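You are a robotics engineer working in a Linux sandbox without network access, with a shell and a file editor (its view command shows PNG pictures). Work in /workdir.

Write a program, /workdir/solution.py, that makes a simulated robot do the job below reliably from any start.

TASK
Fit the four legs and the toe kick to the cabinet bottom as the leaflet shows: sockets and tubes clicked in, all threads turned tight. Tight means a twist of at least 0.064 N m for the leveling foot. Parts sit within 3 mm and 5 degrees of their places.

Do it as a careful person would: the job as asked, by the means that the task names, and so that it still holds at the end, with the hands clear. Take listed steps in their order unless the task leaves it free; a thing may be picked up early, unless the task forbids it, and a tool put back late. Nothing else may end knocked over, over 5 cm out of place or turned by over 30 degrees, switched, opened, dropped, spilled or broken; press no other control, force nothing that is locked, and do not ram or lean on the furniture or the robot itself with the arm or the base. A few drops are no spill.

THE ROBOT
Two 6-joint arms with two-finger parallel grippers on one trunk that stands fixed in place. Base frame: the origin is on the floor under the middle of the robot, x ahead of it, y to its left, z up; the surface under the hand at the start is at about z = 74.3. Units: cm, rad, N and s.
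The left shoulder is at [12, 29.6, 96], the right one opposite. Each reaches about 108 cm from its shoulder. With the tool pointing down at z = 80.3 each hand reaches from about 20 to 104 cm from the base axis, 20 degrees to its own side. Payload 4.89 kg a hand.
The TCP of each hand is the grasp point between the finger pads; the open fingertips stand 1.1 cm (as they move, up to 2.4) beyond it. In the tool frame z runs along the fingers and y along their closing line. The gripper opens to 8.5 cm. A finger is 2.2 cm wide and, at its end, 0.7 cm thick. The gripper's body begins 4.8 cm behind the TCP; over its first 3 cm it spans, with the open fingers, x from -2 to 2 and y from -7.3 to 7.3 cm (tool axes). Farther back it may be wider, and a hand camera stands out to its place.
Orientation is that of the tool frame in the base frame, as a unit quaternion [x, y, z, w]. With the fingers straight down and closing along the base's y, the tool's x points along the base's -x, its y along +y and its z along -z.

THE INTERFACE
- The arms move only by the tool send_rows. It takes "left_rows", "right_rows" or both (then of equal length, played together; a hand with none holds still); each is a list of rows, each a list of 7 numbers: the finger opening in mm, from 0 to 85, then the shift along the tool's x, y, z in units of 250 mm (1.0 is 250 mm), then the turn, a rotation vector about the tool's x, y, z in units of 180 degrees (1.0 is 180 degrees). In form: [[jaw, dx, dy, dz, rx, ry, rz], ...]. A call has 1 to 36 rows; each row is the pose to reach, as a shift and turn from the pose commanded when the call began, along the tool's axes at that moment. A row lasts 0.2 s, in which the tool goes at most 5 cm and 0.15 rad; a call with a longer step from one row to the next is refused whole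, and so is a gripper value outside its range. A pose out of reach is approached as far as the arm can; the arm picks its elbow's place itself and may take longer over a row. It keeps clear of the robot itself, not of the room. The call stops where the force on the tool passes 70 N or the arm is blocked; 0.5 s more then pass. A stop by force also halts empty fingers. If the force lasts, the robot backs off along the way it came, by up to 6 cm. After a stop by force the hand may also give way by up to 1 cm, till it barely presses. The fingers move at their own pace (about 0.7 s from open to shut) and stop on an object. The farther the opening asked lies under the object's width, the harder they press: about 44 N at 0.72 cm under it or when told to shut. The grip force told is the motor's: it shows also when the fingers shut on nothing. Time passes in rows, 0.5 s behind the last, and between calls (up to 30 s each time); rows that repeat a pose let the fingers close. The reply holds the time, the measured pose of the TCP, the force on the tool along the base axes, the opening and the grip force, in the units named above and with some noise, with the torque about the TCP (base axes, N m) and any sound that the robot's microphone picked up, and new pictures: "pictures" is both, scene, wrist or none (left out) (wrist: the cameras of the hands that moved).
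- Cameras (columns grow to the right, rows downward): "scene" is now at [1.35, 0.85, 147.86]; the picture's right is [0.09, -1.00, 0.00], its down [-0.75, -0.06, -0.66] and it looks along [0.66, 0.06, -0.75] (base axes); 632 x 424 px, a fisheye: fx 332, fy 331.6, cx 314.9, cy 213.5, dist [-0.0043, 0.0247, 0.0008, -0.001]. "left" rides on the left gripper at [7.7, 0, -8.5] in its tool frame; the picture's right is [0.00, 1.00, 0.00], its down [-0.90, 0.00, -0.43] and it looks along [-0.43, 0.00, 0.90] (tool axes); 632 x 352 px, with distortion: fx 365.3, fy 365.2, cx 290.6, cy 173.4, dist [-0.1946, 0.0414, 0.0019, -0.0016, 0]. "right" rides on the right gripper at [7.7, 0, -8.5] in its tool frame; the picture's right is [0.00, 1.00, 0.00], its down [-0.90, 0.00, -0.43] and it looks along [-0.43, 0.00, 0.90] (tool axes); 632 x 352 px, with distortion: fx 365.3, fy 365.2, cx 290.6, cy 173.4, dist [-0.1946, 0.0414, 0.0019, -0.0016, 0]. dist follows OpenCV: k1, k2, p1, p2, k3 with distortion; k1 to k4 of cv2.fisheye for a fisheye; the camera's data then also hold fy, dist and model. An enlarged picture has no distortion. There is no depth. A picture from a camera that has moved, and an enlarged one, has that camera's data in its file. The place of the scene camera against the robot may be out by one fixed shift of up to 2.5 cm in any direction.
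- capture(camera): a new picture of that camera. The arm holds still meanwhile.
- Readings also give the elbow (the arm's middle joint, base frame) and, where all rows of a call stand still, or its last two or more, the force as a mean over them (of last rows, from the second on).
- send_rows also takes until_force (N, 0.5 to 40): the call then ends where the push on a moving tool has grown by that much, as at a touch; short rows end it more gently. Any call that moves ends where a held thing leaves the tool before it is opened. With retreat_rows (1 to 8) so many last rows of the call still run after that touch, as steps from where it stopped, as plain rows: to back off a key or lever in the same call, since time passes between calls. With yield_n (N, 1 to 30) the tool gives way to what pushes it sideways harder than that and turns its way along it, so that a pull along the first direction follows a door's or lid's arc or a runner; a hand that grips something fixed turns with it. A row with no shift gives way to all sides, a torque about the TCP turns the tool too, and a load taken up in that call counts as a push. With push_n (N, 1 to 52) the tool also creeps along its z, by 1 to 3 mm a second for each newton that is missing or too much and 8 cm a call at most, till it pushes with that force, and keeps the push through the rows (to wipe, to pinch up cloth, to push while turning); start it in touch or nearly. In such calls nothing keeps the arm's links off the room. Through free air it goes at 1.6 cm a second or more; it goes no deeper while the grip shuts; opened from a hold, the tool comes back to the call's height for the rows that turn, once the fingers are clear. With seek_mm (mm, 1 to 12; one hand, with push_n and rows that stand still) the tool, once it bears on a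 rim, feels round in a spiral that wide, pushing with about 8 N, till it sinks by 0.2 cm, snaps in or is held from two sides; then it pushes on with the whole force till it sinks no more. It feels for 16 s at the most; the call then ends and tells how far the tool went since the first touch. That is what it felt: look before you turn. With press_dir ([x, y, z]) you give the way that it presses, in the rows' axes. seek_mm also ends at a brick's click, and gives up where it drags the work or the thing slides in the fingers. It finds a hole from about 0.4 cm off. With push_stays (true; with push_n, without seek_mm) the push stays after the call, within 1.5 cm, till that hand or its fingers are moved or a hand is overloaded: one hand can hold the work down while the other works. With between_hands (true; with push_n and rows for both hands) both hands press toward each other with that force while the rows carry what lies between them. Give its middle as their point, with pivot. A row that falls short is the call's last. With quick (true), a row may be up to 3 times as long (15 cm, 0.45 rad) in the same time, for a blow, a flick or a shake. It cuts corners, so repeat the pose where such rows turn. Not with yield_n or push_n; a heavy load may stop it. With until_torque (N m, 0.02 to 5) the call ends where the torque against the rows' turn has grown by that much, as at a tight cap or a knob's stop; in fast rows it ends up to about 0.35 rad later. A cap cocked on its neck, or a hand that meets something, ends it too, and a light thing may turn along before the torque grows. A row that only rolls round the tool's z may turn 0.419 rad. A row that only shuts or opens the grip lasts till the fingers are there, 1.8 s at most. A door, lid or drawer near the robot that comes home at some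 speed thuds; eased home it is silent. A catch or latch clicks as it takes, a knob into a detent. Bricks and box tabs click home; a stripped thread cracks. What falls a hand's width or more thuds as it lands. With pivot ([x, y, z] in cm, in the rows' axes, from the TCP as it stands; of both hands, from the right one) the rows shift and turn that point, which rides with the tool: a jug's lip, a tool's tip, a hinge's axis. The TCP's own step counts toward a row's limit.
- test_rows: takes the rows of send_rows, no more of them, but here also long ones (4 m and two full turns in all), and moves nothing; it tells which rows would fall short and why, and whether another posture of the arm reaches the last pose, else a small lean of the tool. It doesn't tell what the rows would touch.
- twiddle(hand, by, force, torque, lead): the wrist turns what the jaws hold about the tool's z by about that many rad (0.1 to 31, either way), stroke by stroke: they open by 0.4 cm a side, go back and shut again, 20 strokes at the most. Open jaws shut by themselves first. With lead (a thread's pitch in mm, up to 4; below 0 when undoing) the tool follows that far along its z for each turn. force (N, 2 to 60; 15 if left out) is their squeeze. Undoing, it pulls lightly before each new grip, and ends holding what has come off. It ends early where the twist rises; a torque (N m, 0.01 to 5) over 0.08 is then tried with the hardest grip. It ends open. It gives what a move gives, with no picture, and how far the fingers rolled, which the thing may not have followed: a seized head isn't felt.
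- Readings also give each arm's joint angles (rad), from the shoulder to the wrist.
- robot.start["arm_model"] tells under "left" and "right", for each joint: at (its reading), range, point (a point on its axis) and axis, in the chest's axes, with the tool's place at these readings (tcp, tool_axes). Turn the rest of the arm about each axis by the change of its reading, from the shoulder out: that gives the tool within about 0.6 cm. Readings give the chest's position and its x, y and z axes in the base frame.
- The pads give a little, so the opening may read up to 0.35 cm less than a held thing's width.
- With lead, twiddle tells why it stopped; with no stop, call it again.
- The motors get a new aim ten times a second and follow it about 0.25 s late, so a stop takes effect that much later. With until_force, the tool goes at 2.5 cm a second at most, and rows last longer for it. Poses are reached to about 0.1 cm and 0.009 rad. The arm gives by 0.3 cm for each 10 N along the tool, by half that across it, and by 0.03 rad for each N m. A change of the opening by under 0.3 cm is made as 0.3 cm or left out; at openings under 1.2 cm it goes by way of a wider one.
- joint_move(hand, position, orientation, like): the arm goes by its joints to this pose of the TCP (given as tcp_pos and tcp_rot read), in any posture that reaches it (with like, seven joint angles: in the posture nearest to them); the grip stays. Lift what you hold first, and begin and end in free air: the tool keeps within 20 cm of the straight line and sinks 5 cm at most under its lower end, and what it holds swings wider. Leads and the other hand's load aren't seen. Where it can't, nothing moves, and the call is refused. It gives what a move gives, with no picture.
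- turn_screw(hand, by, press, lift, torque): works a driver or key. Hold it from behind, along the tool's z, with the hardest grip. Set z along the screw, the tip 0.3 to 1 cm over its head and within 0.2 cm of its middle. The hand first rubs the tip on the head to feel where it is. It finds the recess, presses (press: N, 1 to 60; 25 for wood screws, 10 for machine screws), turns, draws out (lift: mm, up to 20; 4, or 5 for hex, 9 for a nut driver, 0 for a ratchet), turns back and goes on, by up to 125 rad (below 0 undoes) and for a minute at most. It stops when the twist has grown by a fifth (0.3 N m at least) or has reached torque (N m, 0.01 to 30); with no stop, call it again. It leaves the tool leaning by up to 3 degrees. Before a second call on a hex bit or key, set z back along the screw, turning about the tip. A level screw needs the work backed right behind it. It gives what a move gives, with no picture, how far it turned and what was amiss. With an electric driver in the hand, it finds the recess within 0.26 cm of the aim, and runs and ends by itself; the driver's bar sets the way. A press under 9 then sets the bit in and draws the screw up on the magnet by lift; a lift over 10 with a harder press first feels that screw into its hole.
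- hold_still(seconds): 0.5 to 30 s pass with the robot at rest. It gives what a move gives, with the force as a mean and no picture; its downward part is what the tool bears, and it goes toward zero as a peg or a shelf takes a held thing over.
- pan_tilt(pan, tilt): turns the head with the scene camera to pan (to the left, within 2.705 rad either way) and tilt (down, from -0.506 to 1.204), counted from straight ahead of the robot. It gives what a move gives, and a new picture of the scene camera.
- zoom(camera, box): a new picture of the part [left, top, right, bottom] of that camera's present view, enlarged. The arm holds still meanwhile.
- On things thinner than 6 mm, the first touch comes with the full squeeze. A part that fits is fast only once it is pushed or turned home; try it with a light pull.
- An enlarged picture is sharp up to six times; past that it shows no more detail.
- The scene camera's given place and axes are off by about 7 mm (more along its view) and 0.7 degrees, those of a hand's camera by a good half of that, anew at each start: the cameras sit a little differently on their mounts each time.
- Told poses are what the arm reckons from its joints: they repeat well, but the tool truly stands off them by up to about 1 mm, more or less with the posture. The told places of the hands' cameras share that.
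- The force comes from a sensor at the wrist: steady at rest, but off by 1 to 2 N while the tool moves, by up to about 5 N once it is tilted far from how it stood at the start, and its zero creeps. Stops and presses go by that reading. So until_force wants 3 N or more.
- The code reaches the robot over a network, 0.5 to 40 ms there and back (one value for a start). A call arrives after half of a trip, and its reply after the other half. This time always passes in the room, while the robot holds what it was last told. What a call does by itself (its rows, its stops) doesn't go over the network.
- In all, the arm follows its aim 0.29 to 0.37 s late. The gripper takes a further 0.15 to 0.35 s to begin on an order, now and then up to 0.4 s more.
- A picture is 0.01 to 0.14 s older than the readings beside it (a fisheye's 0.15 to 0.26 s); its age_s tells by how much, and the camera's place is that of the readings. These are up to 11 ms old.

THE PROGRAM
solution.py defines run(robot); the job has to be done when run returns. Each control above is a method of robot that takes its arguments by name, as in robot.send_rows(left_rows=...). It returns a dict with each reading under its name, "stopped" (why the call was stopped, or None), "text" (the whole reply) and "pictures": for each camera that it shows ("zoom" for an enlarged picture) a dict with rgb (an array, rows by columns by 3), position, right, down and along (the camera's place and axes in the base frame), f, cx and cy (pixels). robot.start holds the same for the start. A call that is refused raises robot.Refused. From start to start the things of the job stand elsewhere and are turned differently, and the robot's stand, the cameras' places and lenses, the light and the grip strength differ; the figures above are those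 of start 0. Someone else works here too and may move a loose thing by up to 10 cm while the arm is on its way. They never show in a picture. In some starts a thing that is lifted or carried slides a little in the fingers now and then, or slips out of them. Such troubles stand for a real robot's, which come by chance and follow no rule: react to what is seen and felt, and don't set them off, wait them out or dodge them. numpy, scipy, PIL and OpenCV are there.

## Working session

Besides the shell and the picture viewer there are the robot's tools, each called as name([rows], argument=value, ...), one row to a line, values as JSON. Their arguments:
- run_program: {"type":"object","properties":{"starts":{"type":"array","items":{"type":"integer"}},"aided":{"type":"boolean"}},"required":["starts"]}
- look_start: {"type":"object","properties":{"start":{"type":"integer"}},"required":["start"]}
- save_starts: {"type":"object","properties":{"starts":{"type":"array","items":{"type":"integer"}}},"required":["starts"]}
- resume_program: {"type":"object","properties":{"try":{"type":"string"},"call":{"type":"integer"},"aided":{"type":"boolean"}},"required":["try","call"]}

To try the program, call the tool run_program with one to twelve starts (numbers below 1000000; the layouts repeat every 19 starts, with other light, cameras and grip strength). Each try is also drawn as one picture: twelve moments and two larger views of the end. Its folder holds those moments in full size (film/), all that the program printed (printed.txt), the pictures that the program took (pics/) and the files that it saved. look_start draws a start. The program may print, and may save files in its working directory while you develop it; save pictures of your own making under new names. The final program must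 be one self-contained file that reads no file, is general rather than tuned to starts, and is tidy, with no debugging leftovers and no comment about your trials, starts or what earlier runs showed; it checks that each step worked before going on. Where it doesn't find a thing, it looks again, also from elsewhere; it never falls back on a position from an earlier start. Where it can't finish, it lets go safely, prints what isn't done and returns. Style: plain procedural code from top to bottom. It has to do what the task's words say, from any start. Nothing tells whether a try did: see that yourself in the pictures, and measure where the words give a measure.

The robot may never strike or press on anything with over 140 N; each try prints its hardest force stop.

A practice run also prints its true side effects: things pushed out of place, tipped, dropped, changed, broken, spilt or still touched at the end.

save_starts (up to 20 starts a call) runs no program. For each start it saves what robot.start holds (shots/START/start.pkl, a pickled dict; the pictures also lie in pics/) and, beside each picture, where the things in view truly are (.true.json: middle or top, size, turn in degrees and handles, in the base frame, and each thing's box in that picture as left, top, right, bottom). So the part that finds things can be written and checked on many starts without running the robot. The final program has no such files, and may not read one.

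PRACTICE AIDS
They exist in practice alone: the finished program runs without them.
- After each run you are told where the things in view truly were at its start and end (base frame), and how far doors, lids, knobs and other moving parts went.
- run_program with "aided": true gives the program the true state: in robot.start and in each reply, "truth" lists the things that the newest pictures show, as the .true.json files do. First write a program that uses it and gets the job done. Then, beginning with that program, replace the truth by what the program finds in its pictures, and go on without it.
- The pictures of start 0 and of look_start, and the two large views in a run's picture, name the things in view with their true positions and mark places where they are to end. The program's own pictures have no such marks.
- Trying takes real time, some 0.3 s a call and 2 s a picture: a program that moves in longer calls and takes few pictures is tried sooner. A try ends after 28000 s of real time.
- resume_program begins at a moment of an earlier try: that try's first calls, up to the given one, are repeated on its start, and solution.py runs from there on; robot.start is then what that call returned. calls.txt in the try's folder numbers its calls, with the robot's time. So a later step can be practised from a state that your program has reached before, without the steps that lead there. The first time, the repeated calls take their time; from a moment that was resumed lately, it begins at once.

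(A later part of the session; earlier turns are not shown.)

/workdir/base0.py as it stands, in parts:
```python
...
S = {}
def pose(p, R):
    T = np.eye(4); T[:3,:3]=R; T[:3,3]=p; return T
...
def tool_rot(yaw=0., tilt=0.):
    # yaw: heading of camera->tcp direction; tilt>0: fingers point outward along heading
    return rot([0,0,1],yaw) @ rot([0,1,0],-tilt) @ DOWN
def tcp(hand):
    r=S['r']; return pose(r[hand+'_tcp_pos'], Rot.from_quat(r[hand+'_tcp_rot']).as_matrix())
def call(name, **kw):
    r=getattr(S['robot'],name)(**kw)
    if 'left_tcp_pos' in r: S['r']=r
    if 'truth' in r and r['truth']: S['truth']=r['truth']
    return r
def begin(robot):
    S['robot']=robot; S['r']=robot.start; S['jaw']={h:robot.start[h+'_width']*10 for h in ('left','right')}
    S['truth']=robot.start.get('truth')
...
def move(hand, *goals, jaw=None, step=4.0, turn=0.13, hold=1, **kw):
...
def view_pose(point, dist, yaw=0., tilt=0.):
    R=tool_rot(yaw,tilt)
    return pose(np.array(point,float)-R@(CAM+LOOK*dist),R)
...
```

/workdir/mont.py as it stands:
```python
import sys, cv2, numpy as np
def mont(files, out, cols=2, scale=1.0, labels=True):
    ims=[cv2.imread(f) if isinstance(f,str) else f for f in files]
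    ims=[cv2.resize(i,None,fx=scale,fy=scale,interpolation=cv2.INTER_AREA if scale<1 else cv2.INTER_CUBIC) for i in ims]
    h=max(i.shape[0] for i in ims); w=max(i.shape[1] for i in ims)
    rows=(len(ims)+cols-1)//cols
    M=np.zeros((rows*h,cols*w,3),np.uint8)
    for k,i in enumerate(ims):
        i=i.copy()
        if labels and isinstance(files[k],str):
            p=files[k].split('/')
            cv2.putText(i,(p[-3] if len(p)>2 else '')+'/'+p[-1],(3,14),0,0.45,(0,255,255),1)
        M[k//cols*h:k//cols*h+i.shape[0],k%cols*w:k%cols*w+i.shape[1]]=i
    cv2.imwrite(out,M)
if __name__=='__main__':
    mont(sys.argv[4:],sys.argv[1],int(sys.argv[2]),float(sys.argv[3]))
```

run_program(starts=[0], aided=true)

```text
start 0: the program ran to its end; ended at 34 s after 29 calls; force stops 0; side effects: none; picture: runs/003_start0/film.png
truly, at the start (base frame, cm): toe kick clip middle [56.7, -41.0, 75.2], turned 98.0 degrees; toe kick clip middle [93.8, -28.0, 75.2], turned -83.0 degrees; toe kick board middle [81.4, -31.5, 79.5], turned -90.0 degrees; leg socket middle [53.0, 26.5, 75.8], turned 173.0 degrees; leg tube middle [87.4, 52.4, 75.7], turned 60.0 degrees; leveling foot middle [52.0, -19.3, 75.7], turned -60.0 degrees; leg socket middle [63.6, 42.7, 75.8], turned 107.0 degrees; leg tube middle [62.2, 25.8, 75.7], turned 54.0 degrees; leveling foot middle [68.9, -47.4, 75.7], turned -60.0 degrees; leg socket middle [72.1, 27.9, 75.8], turned -110.0 degrees; leg tube middle [84.8, 29.0, 75.7], turned 165.0 degrees; leveling foot middle [67.6, -22.4, 76.7], turned -90.0 degrees; leg socket middle [74.6, 42.2, 75.8], turned -69.0 degrees; leg tube middle [89.1, 38.1, 75.7], turned 80.0 degrees; leveling foot middle [72.9, -31.9, 75.7],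 turned -35.0 degrees; cabinet bottom panel middle [71.5, 1.0, 75.2], turned -90.0 degrees
truly, at the end (base frame, cm): toe kick clip middle [56.7, -41.0, 75.2], turned 98.0 degrees; toe kick clip middle [93.8, -28.0, 75.2], turned -83.0 degrees; toe kick board middle [81.4, -31.5, 79.5], turned -90.0 degrees; leg socket middle [53.0, 26.5, 75.8], turned 173.0 degrees; leg tube middle [87.4, 52.4, 75.7], turned 60.0 degrees; leveling foot middle [52.0, -19.3, 75.7], turned -60.0 degrees; leg socket middle [63.6, 42.7, 75.8], turned 107.0 degrees; leg tube middle [62.2, 25.8, 75.7], turned 54.0 degrees; leveling foot middle [68.9, -47.4, 75.7], turned -60.0 degrees; leg socket middle [72.1, 27.9, 75.8], turned -110.0 degrees; leg tube middle [84.8, 29.0, 75.7], turned 165.0 degrees; leveling foot middle [67.6, -22.4, 76.7], turned -90.0 degrees; leg socket middle [74.6, 42.2, 75.8], turned -69.0 degrees; leg tube middle [89.1, 38.1, 75.7], turned 80.0 degrees; leveling foot middle [72.9, -31.9, 75.7], turned -35.0 degrees; cabinet bottom panel middle [71.5, 1.0, 75.2], turned -90.0 degrees
err [ 0.02 -0.02  0.01] [-0.0009 -0.0012  0.0039]
 t 2.5 [56.25, 26.48, 87.01] [0.002, 0.975, 0.0, -0.221] F [-0.3, 1.0, 0.2] T [-0.13, -0.02, 0.0] w 8.5 g 0.0 None []
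err [-0.04  0.   -0.02] [-0.001   0.0047 -0.0039]
 t 5.1 [44.38, 26.5, 86.3] [-0.002, 0.969, 0.0, 0.245] F [-0.5, 0.3, 0.5] T [-0.08, -0.02, 0.03] w 8.5 g 0.1 None []
err [ 0.08 -0.02  0.05] [-0.0019 -0.0036 -0.0004]
 t 7.7 [65.38, 25.78, 87.0] [0.0, 0.976, 0.001, -0.22] F [-0.5, 0.6, 0.3] T [-0.09, -0.04, -0.04] w 8.5 g 0.0 None []
err [-0.03 -0.08 -0.03] [-0.001  -0.0027 -0.0043]
 t 10.6 [57.56, 19.83, 87.11] [-0.428, 0.881, 0.087, 0.18] F [-0.3, 0.1, 0.4] T [-0.04, 0.02, 0.03] w 8.5 g 0.0 None []
err [ 0.07 -0.05  0.03] [-0.0004  0.0008  0.002 ]
 t 16.5 [59.9, -41.05, 86.21] [0.001, 0.975, 0.0, -0.222] F [0.4, 1.4, 0.1] T [-0.17, 0.12, 0.03] w 8.5 g 0.0 None []
err [-0.03  0.04 -0.01] [0.0024 0.0047 0.0014]
 t 19.1 [48.08, -40.96, 85.48] [0.001, 0.969, -0.001, 0.245] F [0.6, -1.2, -0.6] T [0.16, -0.01, 0.11] w 8.5 g 0.1 None []
err [ 0.1  -0.04 -0.07] [-0.0024 -0.003  -0.0014]
 t 21.2 [43.23, -19.34, 85.97] [-0.001, 0.969, 0.001, 0.249] F [-0.5, -1.7, -0.3] T [0.2, -0.13, 0.13] w 8.5 g 0.1 None []
err [-0.01  0.04 -0.07] [ 0.0048  0.0008 -0.003 ]
 t 24.2 [76.22, -31.86, 94.77] [-0.002, 0.975, -0.002, -0.222] F [0.2, 1.4, 0.3] T [-0.18, 0.04, 0.02] w 8.5 g 0.2 None []
err [ 3.83 -2.09 -0.35] [-0.0014 -0.1115 -0.0024]
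 t 27.9 [82.06, -23.09, 96.96] [-0.001, 0.981, 0.001, -0.193] F [0.6, 0.7, 0.9] T [-0.06, 0.07, -0.01] w 8.5 g 0.1 None []
err [ 3.04 14.15 -0.08] [-0.0034 -0.0891  0.0053]
 t 29.4 [82.63, -27.85, 96.35] [0.003, 0.979, 0.001, -0.204] F [0.8, 1.9, 0.1] T [-0.23, 0.16, 0.05] w 8.5 g 0.0 None []
err [3.88 3.68 9.89] [-0.0042 -0.3891  0.0048]
 t 30.3 [82.63, -27.82, 96.35] [0.003, 0.979, 0.001, -0.204] F [0.7, 1.7, 0.2] T [-0.2, 0.13, 0.04] w 8.5 g 0.2 None []
err [ 1.35 -3.36  0.68] [-0.0004 -0.1417  0.002 ]
 t 34.2 [73.27, -2.36, 104.98] [0.001, 0.988, 0.0, -0.152] F [0.7, 0.6, 0.7] T [-0.06, 0.08, 0.0] w 8.5 g 0.1 None []
```

```bash
cd /workdir; d=$(ls -d runs/* | tail -1); cat $d/printed.txt; ls $d/pics/*zoom.png; python3 mont.py tmp/a.png 3 1 $(ls $d/pics/*zoom.png | head -6);  python3 mont.py tmp/b.png 3 1 $(ls $d/pics/*zoom.png | tail -6)
```

```text
err [ 0.02 -0.02  0.01] [-0.0009 -0.0012  0.0039]
 t 2.5 [56.25, 26.48, 87.01] [0.002, 0.975, 0.0, -0.221] F [-0.3, 1.0, 0.2] T [-0.13, -0.02, 0.0] w 8.5 g 0.0 None []
err [-0.04  0.   -0.02] [-0.001   0.0047 -0.0039]
 t 5.1 [44.38, 26.5, 86.3] [-0.002, 0.969, 0.0, 0.245] F [-0.5, 0.3, 0.5] T [-0.08, -0.02, 0.03] w 8.5 g 0.1 None []
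err [ 0.08 -0.02  0.05] [-0.0019 -0.0036 -0.0004]
 t 7.7 [65.38, 25.78, 87.0] [0.0, 0.976, 0.001, -0.22] F [-0.5, 0.6, 0.3] T [-0.09, -0.04, -0.04] w 8.5 g 0.0 None []
err [-0.03 -0.08 -0.03] [-0.001  -0.0027 -0.0043]
 t 10.6 [57.56, 19.83, 87.11] [-0.428, 0.881, 0.087, 0.18] F [-0.3, 0.1, 0.4] T [-0.04, 0.02, 0.03] w 8.5 g 0.0 None []
err [ 0.07 -0.05  0.03] [-0.0004  0.0008  0.002 ]
 t 16.5 [59.9, -41.05, 86.21] [0.001, 0.975, 0.0, -0.222] F [0.4, 1.4, 0.1] T [-0.17, 0.12, 0.03] w 8.5 g 0.0 None []
err [-0.03  0.04 -0.01] [0.0024 0.0047 0.0014]
 t 19.1 [48.08, -40.96, 85.48] [0.001, 0.969, -0.001, 0.245] F [0.6, -1.2, -0.6] T [0.16, -0.01, 0.11] w 8.5 g 0.1 None []
err [ 0.1  -0.04 -0.07] [-0.0024 -0.003  -0.0014]
 t 21.2 [43.23, -19.34, 85.97] [-0.001, 0.969, 0.001, 0.249] F [-0.5, -1.7, -0.3] T [0.2, -0.13, 0.13] w 8.5 g 0.1 None []
err [-0.01  0.04 -0.07] [ 0.0048  0.0008 -0.003 ]
 t 24.2 [76.22, -31.86, 94.77] [-0.002, 0.975, -0.002, -0.222] F [0.2, 1.4, 0.3] T [-0.18, 0.04, 0.02] w 8.5 g 0.2 None []
err [ 3.83 -2.09 -0.35] [-0.0014 -0.1115 -0.0024]
 t 27.9 [82.06, -23.09, 96.96] [-0.001, 0.981, 0.001, -0.193] F [0.6, 0.7, 0.9] T [-0.06, 0.07, -0.01] w 8.5 g 0.1 None []
err [ 3.04 14.15 -0.08] [-0.0034 -0.0891  0.0053]
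 t 29.4 [82.63, -27.85, 96.35] [0.003, 0.979, 0.001, -0.204] F [0.8, 1.9, 0.1] T [-0.23, 0.16, 0.05] w 8.5 g 0.0 None []
err [3.88 3.68 9.89] [-0.0042 -0.3891  0.0048]
 t 30.3 [82.63, -27.82, 96.35] [0.003, 0.979, 0.001, -0.204] F [0.7, 1.7, 0.2] T [-0.2, 0.13, 0.04] w 8.5 g 0.2 None []
err [ 1.35 -3.36  0.68] [-0.0004 -0.1417  0.002 ]
 t 34.2 [73.27, -2.36, 104.98] [0.001, 0.988, 0.0, -0.152] F [0.7, 0.6, 0.7] T [-0.06, 0.08, 0.0] w 8.5 g 0.1 None []
runs/003_start0/pics/002_zoom.png
runs/003_start0/pics/005_zoom.png
runs/003_start0/pics/007_zoom.png
runs/003_start0/pics/010_zoom.png
runs/003_start0/pics/014_zoom.png
runs/003_start0/pics/016_zoom.png
runs/003_start0/pics/018_zoom.png
runs/003_start0/pics/021_zoom.png
runs/003_start0/pics/024_zoom.png
runs/003_start0/pics/027_zoom.png
runs/003_start0/pics/029_zoom.png
runs/003_start0/pics/033_zoom.png
```

View /workdir/tmp/a.png

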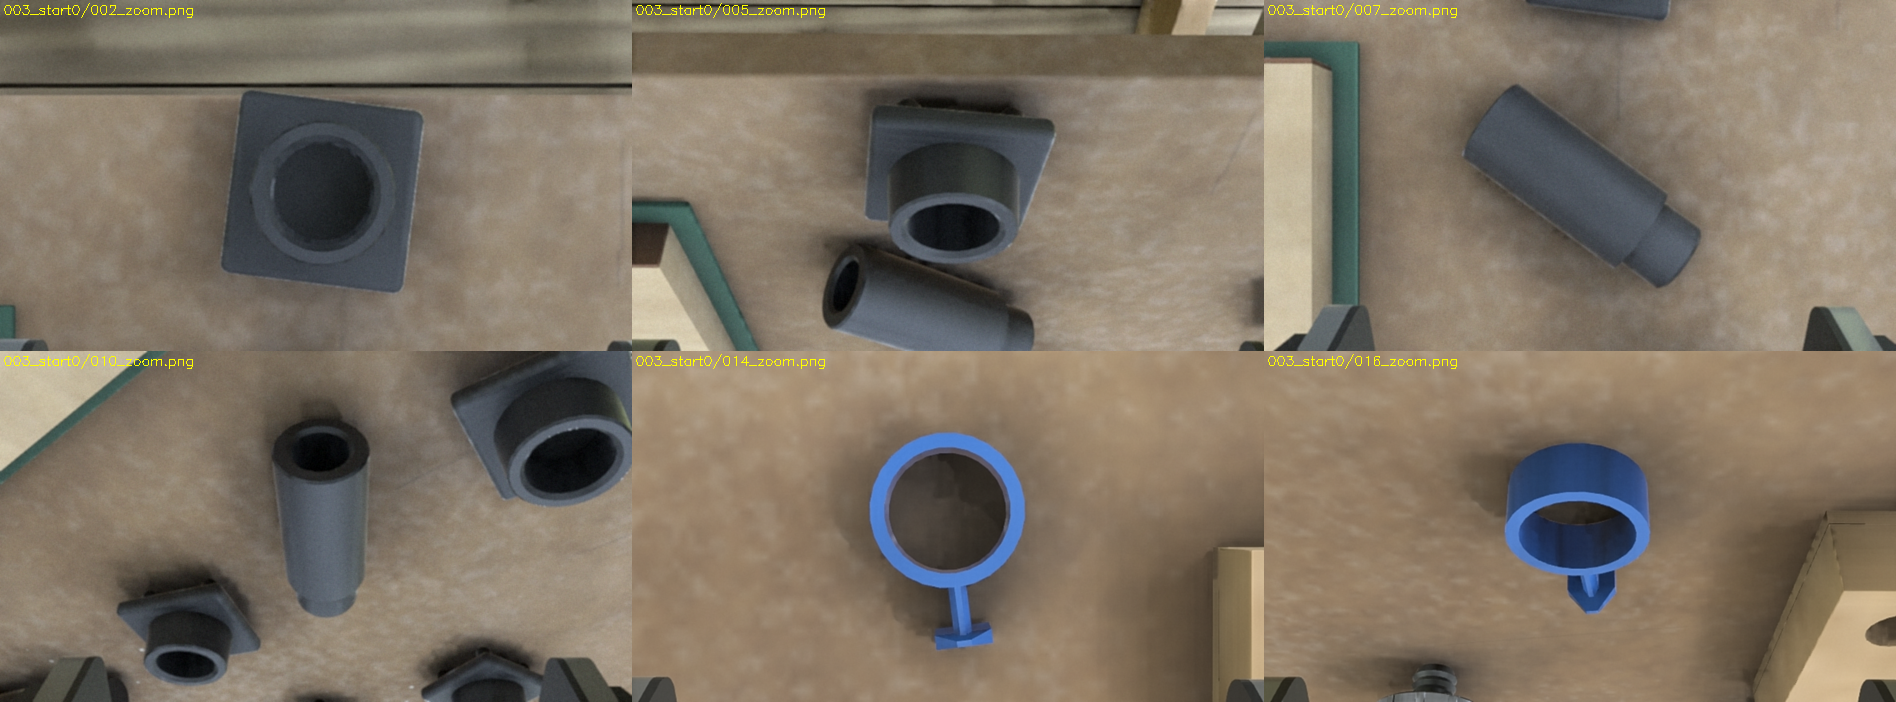

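View /workdir/tmp/b.png

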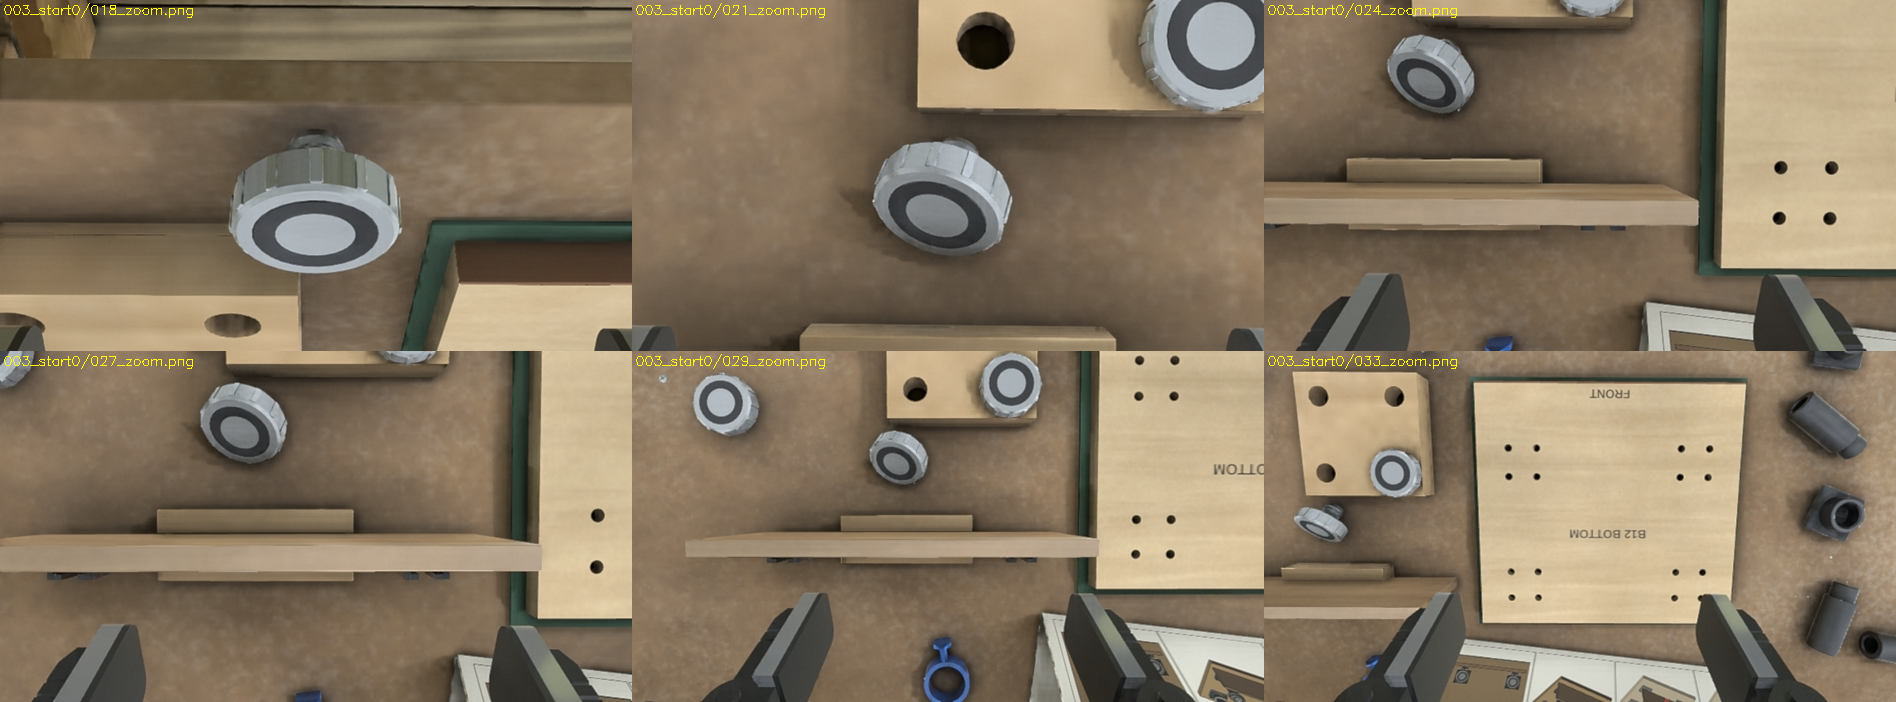

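```bash
cd /workdir; python3 - <<'EOF'
import pickle, numpy as np
np.set_printoptions(precision=3,suppress=True)
for s in [0,1,7,12]:
    st=pickle.load(open(f'shots/{s}/start.pkl','rb'))
    for h in ['left','right']:
        m=st['arm_model'][h]; P=np.array(m['point']); A=np.array(m['axis'])
        a=A[1]
        def pl(v): return v-a*(v@a)
        print(s,h,P[0],'L1',np.linalg.norm(pl(P[3]-P[1])).round(2),'L2',np.linalg.norm(pl(P[4]-P[3])).round(2),'off',((P[6]-P[0])@a).round(2),'d5',((P[6]-P[5])@A[5]).round(2),'d6',((np.array(m['tcp'])-P[5])@np.array(m['tool_axes'])[2]).round(2), 'sh',pl(P[1]-P[0]), m['at'], m['range'] if s==0 else '')
print(st.keys()); print(st['pictures']['left'].keys())
EOF
cat runs/003_start0/pics/002_zoom.json; ls runs
```

```text
0 left [ 6. 42.  0.] L1 42.5 L2 39.2 off -13.4 d5 10.01 d6 24.21 sh [-0.    -0.001  0.   ] [-0.4475, 0.02129, 0.0, 1.77343, 1.79437, 1.57097, -0.4475] [[-2.96706, 2.96706], [-1.65806, 1.95477], [0.0, 0.0], [0.03491, 2.86234], [-1.15192, 4.76475], [-2.96706, 2.96706], [-3.05433, 3.05433]]
0 right [  6. -42.   0.] L1 42.5 L2 39.19 off 13.41 d5 -10.0 d6 24.21 sh [-0.002  0.001  0.   ] [0.42115, 0.2906, 0.0, 1.47707, 1.76907, 1.57045, 0.42202] [[-2.96706, 2.96706], [-1.65806, 1.95477], [0.0, 0.0], [0.03491, 2.86234], [-1.15192, 4.76475], [-2.96706, 2.96706], [-3.05433, 3.05433]]
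1 left [ 6. 42.  0.] L1 42.5 L2 39.19 off -13.41 d5 10.0 d6 24.21 sh [0.004 0.001 0.   ] [-0.43843, -0.23684, 0.0, 2.13855, 1.90136, 1.57062, -0.43895] 
1 right [  6. -42.   0.] L1 42.5 L2 39.2 off 13.41 d5 -10.0 d6 24.2 sh [0.002 0.001 0.   ] [0.45152, 0.31817, 0.0, 1.40167, 1.71915, 1.57027, 0.45274] 
7 left [ 6. 42.  0.] L1 42.5 L2 39.2 off -13.4 d5 9.99 d6 24.21 sh [0. 0. 0.] [-0.07749, -0.01466, 0.0, 2.00835, 1.99317, 1.5708, -0.07784] 
7 right [  6. -42.   0.] L1 42.5 L2 39.19 off 13.41 d5 -9.99 d6 24.2 sh [-0.003 -0.     0.   ] [0.35046, 0.20176, 0.0, 1.52577, 1.72945, 1.57027, 0.34994] 
12 left [ 6. 42.  0.] L1 42.5 L2 39.2 off -13.4 d5 10.0 d6 24.2 sh [-0.     0.001  0.   ] [-0.22951, -0.06353, 0.0, 1.79961, 1.7359, 1.57027, -0.22934] 
12 right [  6. -42.   0.] L1 42.51 L2 39.2 off 13.4 d5 -10.0 d6 24.2 sh [-0.001  0.     0.   ] [0.31067, 0.3646, 0.0, 1.52524, 1.88984, 1.5701, 0.30997] 
dict_keys(['stopped', 'text', 'time_s', 'left_tcp_pos', 'left_tcp_rot', 'left_ft_force', 'left_torque', 'left_width', 'left_gripper_force', 'left_joint angles', 'left_elbow', 'right_tcp_pos', 'right_tcp_rot', 'right_ft_force', 'right_torque', 'right_width', 'right_gripper_force', 'right_joint angles', 'right_elbow', 'chest position', 'chest axes', 'head pan, tilt', 'pictures', 'arm_model'])
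dict_keys(['position', 'right', 'down', 'along', 'f', 'cx', 'cy', 'fy', 'dist', 'model', 'age_s', 'rgb'])
{"position": [52.98, 26.49, 98.0], "right": [0.0037, 1.0, 0.0013], "down": [1.0, -0.0037, 0.0014], "along": [0.0014, 0.0013, -1.0], "f": 786.0, "cx": 317.0, "cy": 176.7, "age_s": 0.04}001_start0
003_start0
```

```bash
cd /workdir; cat >> base0.py <<'EOF'
BASE={'left':np.array([6.,42.,96.]),'right':np.array([6.,-42.,96.])}
SIDE={'left':1,'right':-1}
def joints(hand,T):
    s=SIDE[hand]; z=T[:3,2]; W=T[:3,3]-24.2*z-BASE[hand]
    rho=math.hypot(W[0],W[1])
    if rho<15: return None
    th=math.atan2(W[1],W[0])+s*math.asin(13.4/rho)
    u=np.array([math.cos(th),math.sin(th),0]); a=np.array([-u[1],u[0],0])
    n=np.cross(z,a); 
    if np.linalg.norm(n)<0.15: return None
    n/=np.linalg.norm(n)
    P=W-10*n; h,v=P@u,P[2]; d=math.hypot(h,v)
    c=(d*d-42.5**2-39.2**2)/(2*42.5*39.2)
    if c>0.995 or c<-0.95: return None
    el=math.acos(c); sh=math.atan2(h,v)-math.atan2(39.2*math.sin(el),42.5+39.2*c)
    roll=math.atan2(np.cross(n,T[:3,0])@z,-n@T[:3,0])
    return np.array([-s*th,sh,0,el,sh+el+math.atan2(n[2],n@u),math.pi/2+s*math.asin(z@a),s*roll])
EOF
cat > e2.py <<'EOF'
def run(robot):
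    begin(robot)
    log=[]
    def z(h,box):
        r=call('zoom',camera=h,box=box); log.append((tag[0],h,{k:v for k,v in r.items() if k not in('truth',)},tcp(h)))
    tag=['']
    def look(h,p,d,yaw,tilt,s=80,name=''):
        tag[0]=name
        G=view_pose(p,d,yaw,tilt); 
        q=joints(h,G)
        if q is None: print('unreachable',name,yaw,tilt); return
        A=tcp(h); A[2,3]=max(A[2,3],98); B=G.copy(); B[2,3]=max(B[2,3],98)
        # go via mid yaw
        M=pose((A[:3,3]+B[:3,3])/2+[-5,0,0],tool_rot((S.get('yaw'+h,0)+yaw)/2,0.1)); S['yaw'+h]=yaw
        move(h,A,M,B,G)
        E=np.linalg.inv(G)@tcp(h); print(name,'err',E[:3,3].round(2),Rot.from_matrix(E[:3,:3]).as_rotvec().round(4), (q-S['r'][h+'_joint angles']).round(3))
        z(h,[290-s*1.8,173-s,290+s*1.8,173+s])
    P=[62.5,6,76.1]
    move('right',pose([50,-45,105],tool_rot()))
    call('pan_tilt',pan=0.5,tilt=0.75); 
    for yaw,tilt in [(0,-0.447),(0,0),(1.2,-0.3),(-1.2,-0.2),(-2.4,-0.3),(-0.6,0.3),(0.6,0.2)]:
        look('left',P,36,yaw,tilt,140,'panel')
    for p,nm in [([47.9,28.3,75.8],'socket'),([45.4,38.7,75.7],'tube')]:
        for yaw,tilt in [(0,-0.447),(0,0.5),(1.5,0.3),(-1.5,0.7)]:
            look('left',p,22,yaw,tilt,70 if nm=='socket' else 90,nm)
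    move('left',pose([50,50,105],tool_rot()))
    for yaw,tilt in [(0,-0.447),(0,0),(-1.2,-0.3),(1.2,-0.2),(2.4,-0.3),(0.6,0.3),(-0.6,0.2)]:
        look('right',P,36,yaw,tilt,140,'panel')
    for p,nm in [([42.3,-31,75.2],'clip'),([43,-20.2,75.7],'foot')]:
        for yaw,tilt in [(0,-0.447),(0,0.6),(0.9,0.6),(-0.66,0.6)]:
            look('right',p,22,yaw,tilt,70,nm)
    look('right',[72,-16.5,80],26,2.6,0.1,90,'board')
    look('right',[72,-16.5,80],28,2.0,0.2,90,'board')
    look('right',[72,-26.5,80],32,2.7,0.0,140,'board')
    look('right',[72,-16.5,84],22,2.7,-0.3,50,'board')
    pickle.dump(log,open('log.pkl','wb'))
    call('pan_tilt',pan=-0.2,tilt=0.7); 
    move('right',pose([55,-15,110],tool_rot(1.57,0)))
    call('zoom',camera='scene',box=[215,100,415,300])
    move('right',pose([55,-15,110],tool_rot(0,0)))
    call('zoom',camera='scene',box=[215,100,415,300])
EOF
cat base0.py e2.py > solution.py
```

```text
(no output)
```

run_program(starts=[2], aided=true)

```text
start 2: the program ran to its end; ended at 148 s after 74 calls; force stops 0; side effects: none; picture: runs/004_start2/film.png
truly, at the start (base frame, cm): toe kick clip middle [42.3, -31.0, 75.2], turned -142.0 degrees; toe kick clip middle [63.4, -44.8, 75.2], turned 142.0 degrees; toe kick board middle [71.4, -26.5, 79.5], turned -90.0 degrees; leg socket middle [47.9, 28.3, 75.8], turned 9.0 degrees; leg tube middle [45.4, 38.7, 75.7], turned -96.0 degrees; leveling foot middle [45.7, -44.3, 75.7], turned -25.0 degrees; leg socket middle [60.9, 27.9, 75.8], turned 164.0 degrees; leg tube middle [78.8, 34.5, 75.7], turned 0.0 degrees; leveling foot middle [43.0, -20.2, 75.7], turned -98.0 degrees; leg socket middle [69.7, 34.8, 75.8], turned -99.0 degrees; leg tube middle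 [79.7, 45.3, 75.7], turned 131.0 degrees; leveling foot middle [80.7, -22.1, 75.7], turned 32.0 degrees; leg socket middle [53.9, 51.4, 75.8], turned -172.0 degrees; leg tube middle [68.8, 47.8, 75.7], turned -171.0 degrees; leveling foot middle [65.7, -26.0, 75.7], turned -165.0 degrees; cabinet bottom panel middle [61.5, 6.0, 75.2], turned -90.0 degrees
truly, at the end (base frame, cm): toe kick clip middle [42.3, -31.0, 75.2], turned -142.0 degrees; toe kick clip middle [63.4, -44.8, 75.2], turned 142.0 degrees; toe kick board middle [71.4, -26.5, 79.5], turned -90.0 degrees; leg socket middle [47.9, 28.3, 75.8], turned 9.0 degrees; leg tube middle [45.7, 47.7, 75.7], turned -5.0 degrees; leveling foot middle [45.7, -44.3, 75.7], turned -25.0 degrees; leg socket middle [60.9, 27.9, 75.8], turned 164.0 degrees; leg tube middle [78.8, 34.5, 75.7], turned 0.0 degrees; leveling foot middle [43.0, -20.2, 75.7], turned -98.0 degrees; leg socket middle [69.7, 34.8, 75.8], turned -99.0 degrees; leg tube middle [79.7, 45.3, 75.7], turned 131.0 degrees; leveling foot middle [80.7, -22.1, 75.7], turned 32.0 degrees; leg socket middle [53.9, 51.4, 75.8], turned -172.0 degrees; leg tube middle [68.8, 47.8, 75.7], turned -171.0 degrees; leveling foot middle [65.7, -26.0, 75.7], turned -165.0 degrees; cabinet bottom panel middle [61.5, 6.0, 75.2], turned -90.0 degrees
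13] [-0.0043  0.0008  0.0011] [ 0.     0.001  0.     0.004  0.005 -0.005  0.002]
socket err [ 0.07 -0.08  0.02] [ 0.0019 -0.0011 -0.0005] [-0.001 -0.002  0.    -0.001 -0.004  0.001 -0.003]
socket err [-0.06 -0.02 -0.01] [-0.0001 -0.001  -0.005 ] [ 0.     0.     0.    -0.001 -0.    -0.    -0.003]
socket err [-0.03  0.08  0.07] [ 0.0021 -0.0016  0.0008] [-0.001 -0.004  0.     0.005  0.002  0.001 -0.   ]
tube err [ 0.04  0.05 -0.07] [-0.0015 -0.0012 -0.0024] [-0.     0.002  0.    -0.    -0.001 -0.001 -0.001]
unreachable tube 0 0.5
tube err [0.02 0.02 0.01] [0.0013 0.0018 0.0034] [ 0.002  0.     0.    -0.001 -0.001  0.002  0.003]
tube err [ 0.06 -0.02 -0.  ] [-0.002  -0.0021 -0.0023] [ 0.003 -0.001  0.     0.    -0.     0.001 -0.   ]
panel err [ 0.03 -0.02  0.01] [ 0.0009 -0.0055 -0.0039] [-0.001  0.009  0.    -0.016 -0.013 -0.004  0.002]
panel err [-0.02  0.05 -0.07] [-0.002  0.006  0.004] [ 0.    -0.001  0.     0.006  0.006  0.004 -0.002]
panel err [-0.03  0.01  0.05] [ 0.0031 -0.0004  0.    ] [ 0.    -0.001  0.     0.003  0.004 -0.001  0.   ]
panel err [-0.03  0.03 -0.01] [ 0.0066 -0.0009  0.0046] [-0.003  0.003  0.    -0.004 -0.006 -0.005 -0.004]
panel err [ 0.04 -0.04  0.01] [ 0.0006 -0.0051 -0.0008] [0.001 0.    0.    0.001 0.001 0.005 0.003]
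panel err [ 0.04 -0.09 -0.09] [ 0.0048 -0.003  -0.0046] [-0.     0.001  0.    -0.002 -0.001 -0.005  0.004]
panel err [0.03 0.03 0.05] [-0.0001  0.0093  0.0016] [ 0.002  0.     0.     0.001  0.003  0.007 -0.001]
clip err [ 0.11 -0.04 -0.25] [ 0.0015 -0.0012  0.0024] [-0.001  0.005  0.     0.002  0.007 -0.003 -0.002]
unreachable clip 0 0.6
unreachable clip 0.9 0.6
clip err [ 0.02 -0.07  0.02] [ 0.0022 -0.0041 -0.0039] [-0.001 -0.001  0.     0.001 -0.    -0.006  0.   ]
foot err [-0.05  0.02 -0.02] [-0.0024  0.0008  0.0015] [ 0.002 -0.002  0.     0.003  0.002  0.003  0.   ]
foot err [-1.11 -0.08 -1.5 ] [-0.0006 -0.0011 -0.0019] [0.005 0.121 0.    0.011 0.129 0.003 0.005]
unreachable foot 0.9 0.6
foot err [ 0.01 -0.08 -0.08] [-0.0033  0.0049  0.0037] [ 0.002  0.006  0.    -0.003 -0.002  0.006  0.   ]
board err [-0.07 -0.1  -0.02] [-0.0046  0.0016 -0.0024] [-0.004 -0.003  0.     0.006  0.004 -0.005 -0.001]
board err [ 0.01 -0.05 -0.  ] [ 0.0027  0.0006 -0.0021] [-0.001  0.001  0.     0.    -0.003 -0.001  0.001]
board err [-0.05  0.03 -0.02] [-0.0059  0.0013  0.0018] [-0.002  0.     0.    -0.     0.002 -0.005 -0.002]
board err [-0.01 -0.06 -0.05] [ 0.0045 -0.0029  0.0034] [ 0.001 -0.     0.     0.    -0.001  0.007 -0.   ]
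```

```bash
cd /workdir; d=$(ls -d runs/* | tail -1); ls $d; ls $d/pics/*zoom.png | wc -l; python3 mont.py tmp/a.png 3 1 $(ls $d/pics/*zoom.png | sed -n '8,15p;23,29p');  python3 mont.py tmp/b.png 3 1 $(ls $d/pics/*zoom.png | tail -6)
```

```text
calls.txt
film
film.png
log.pkl
pics
printed.txt
solution.py
32
```

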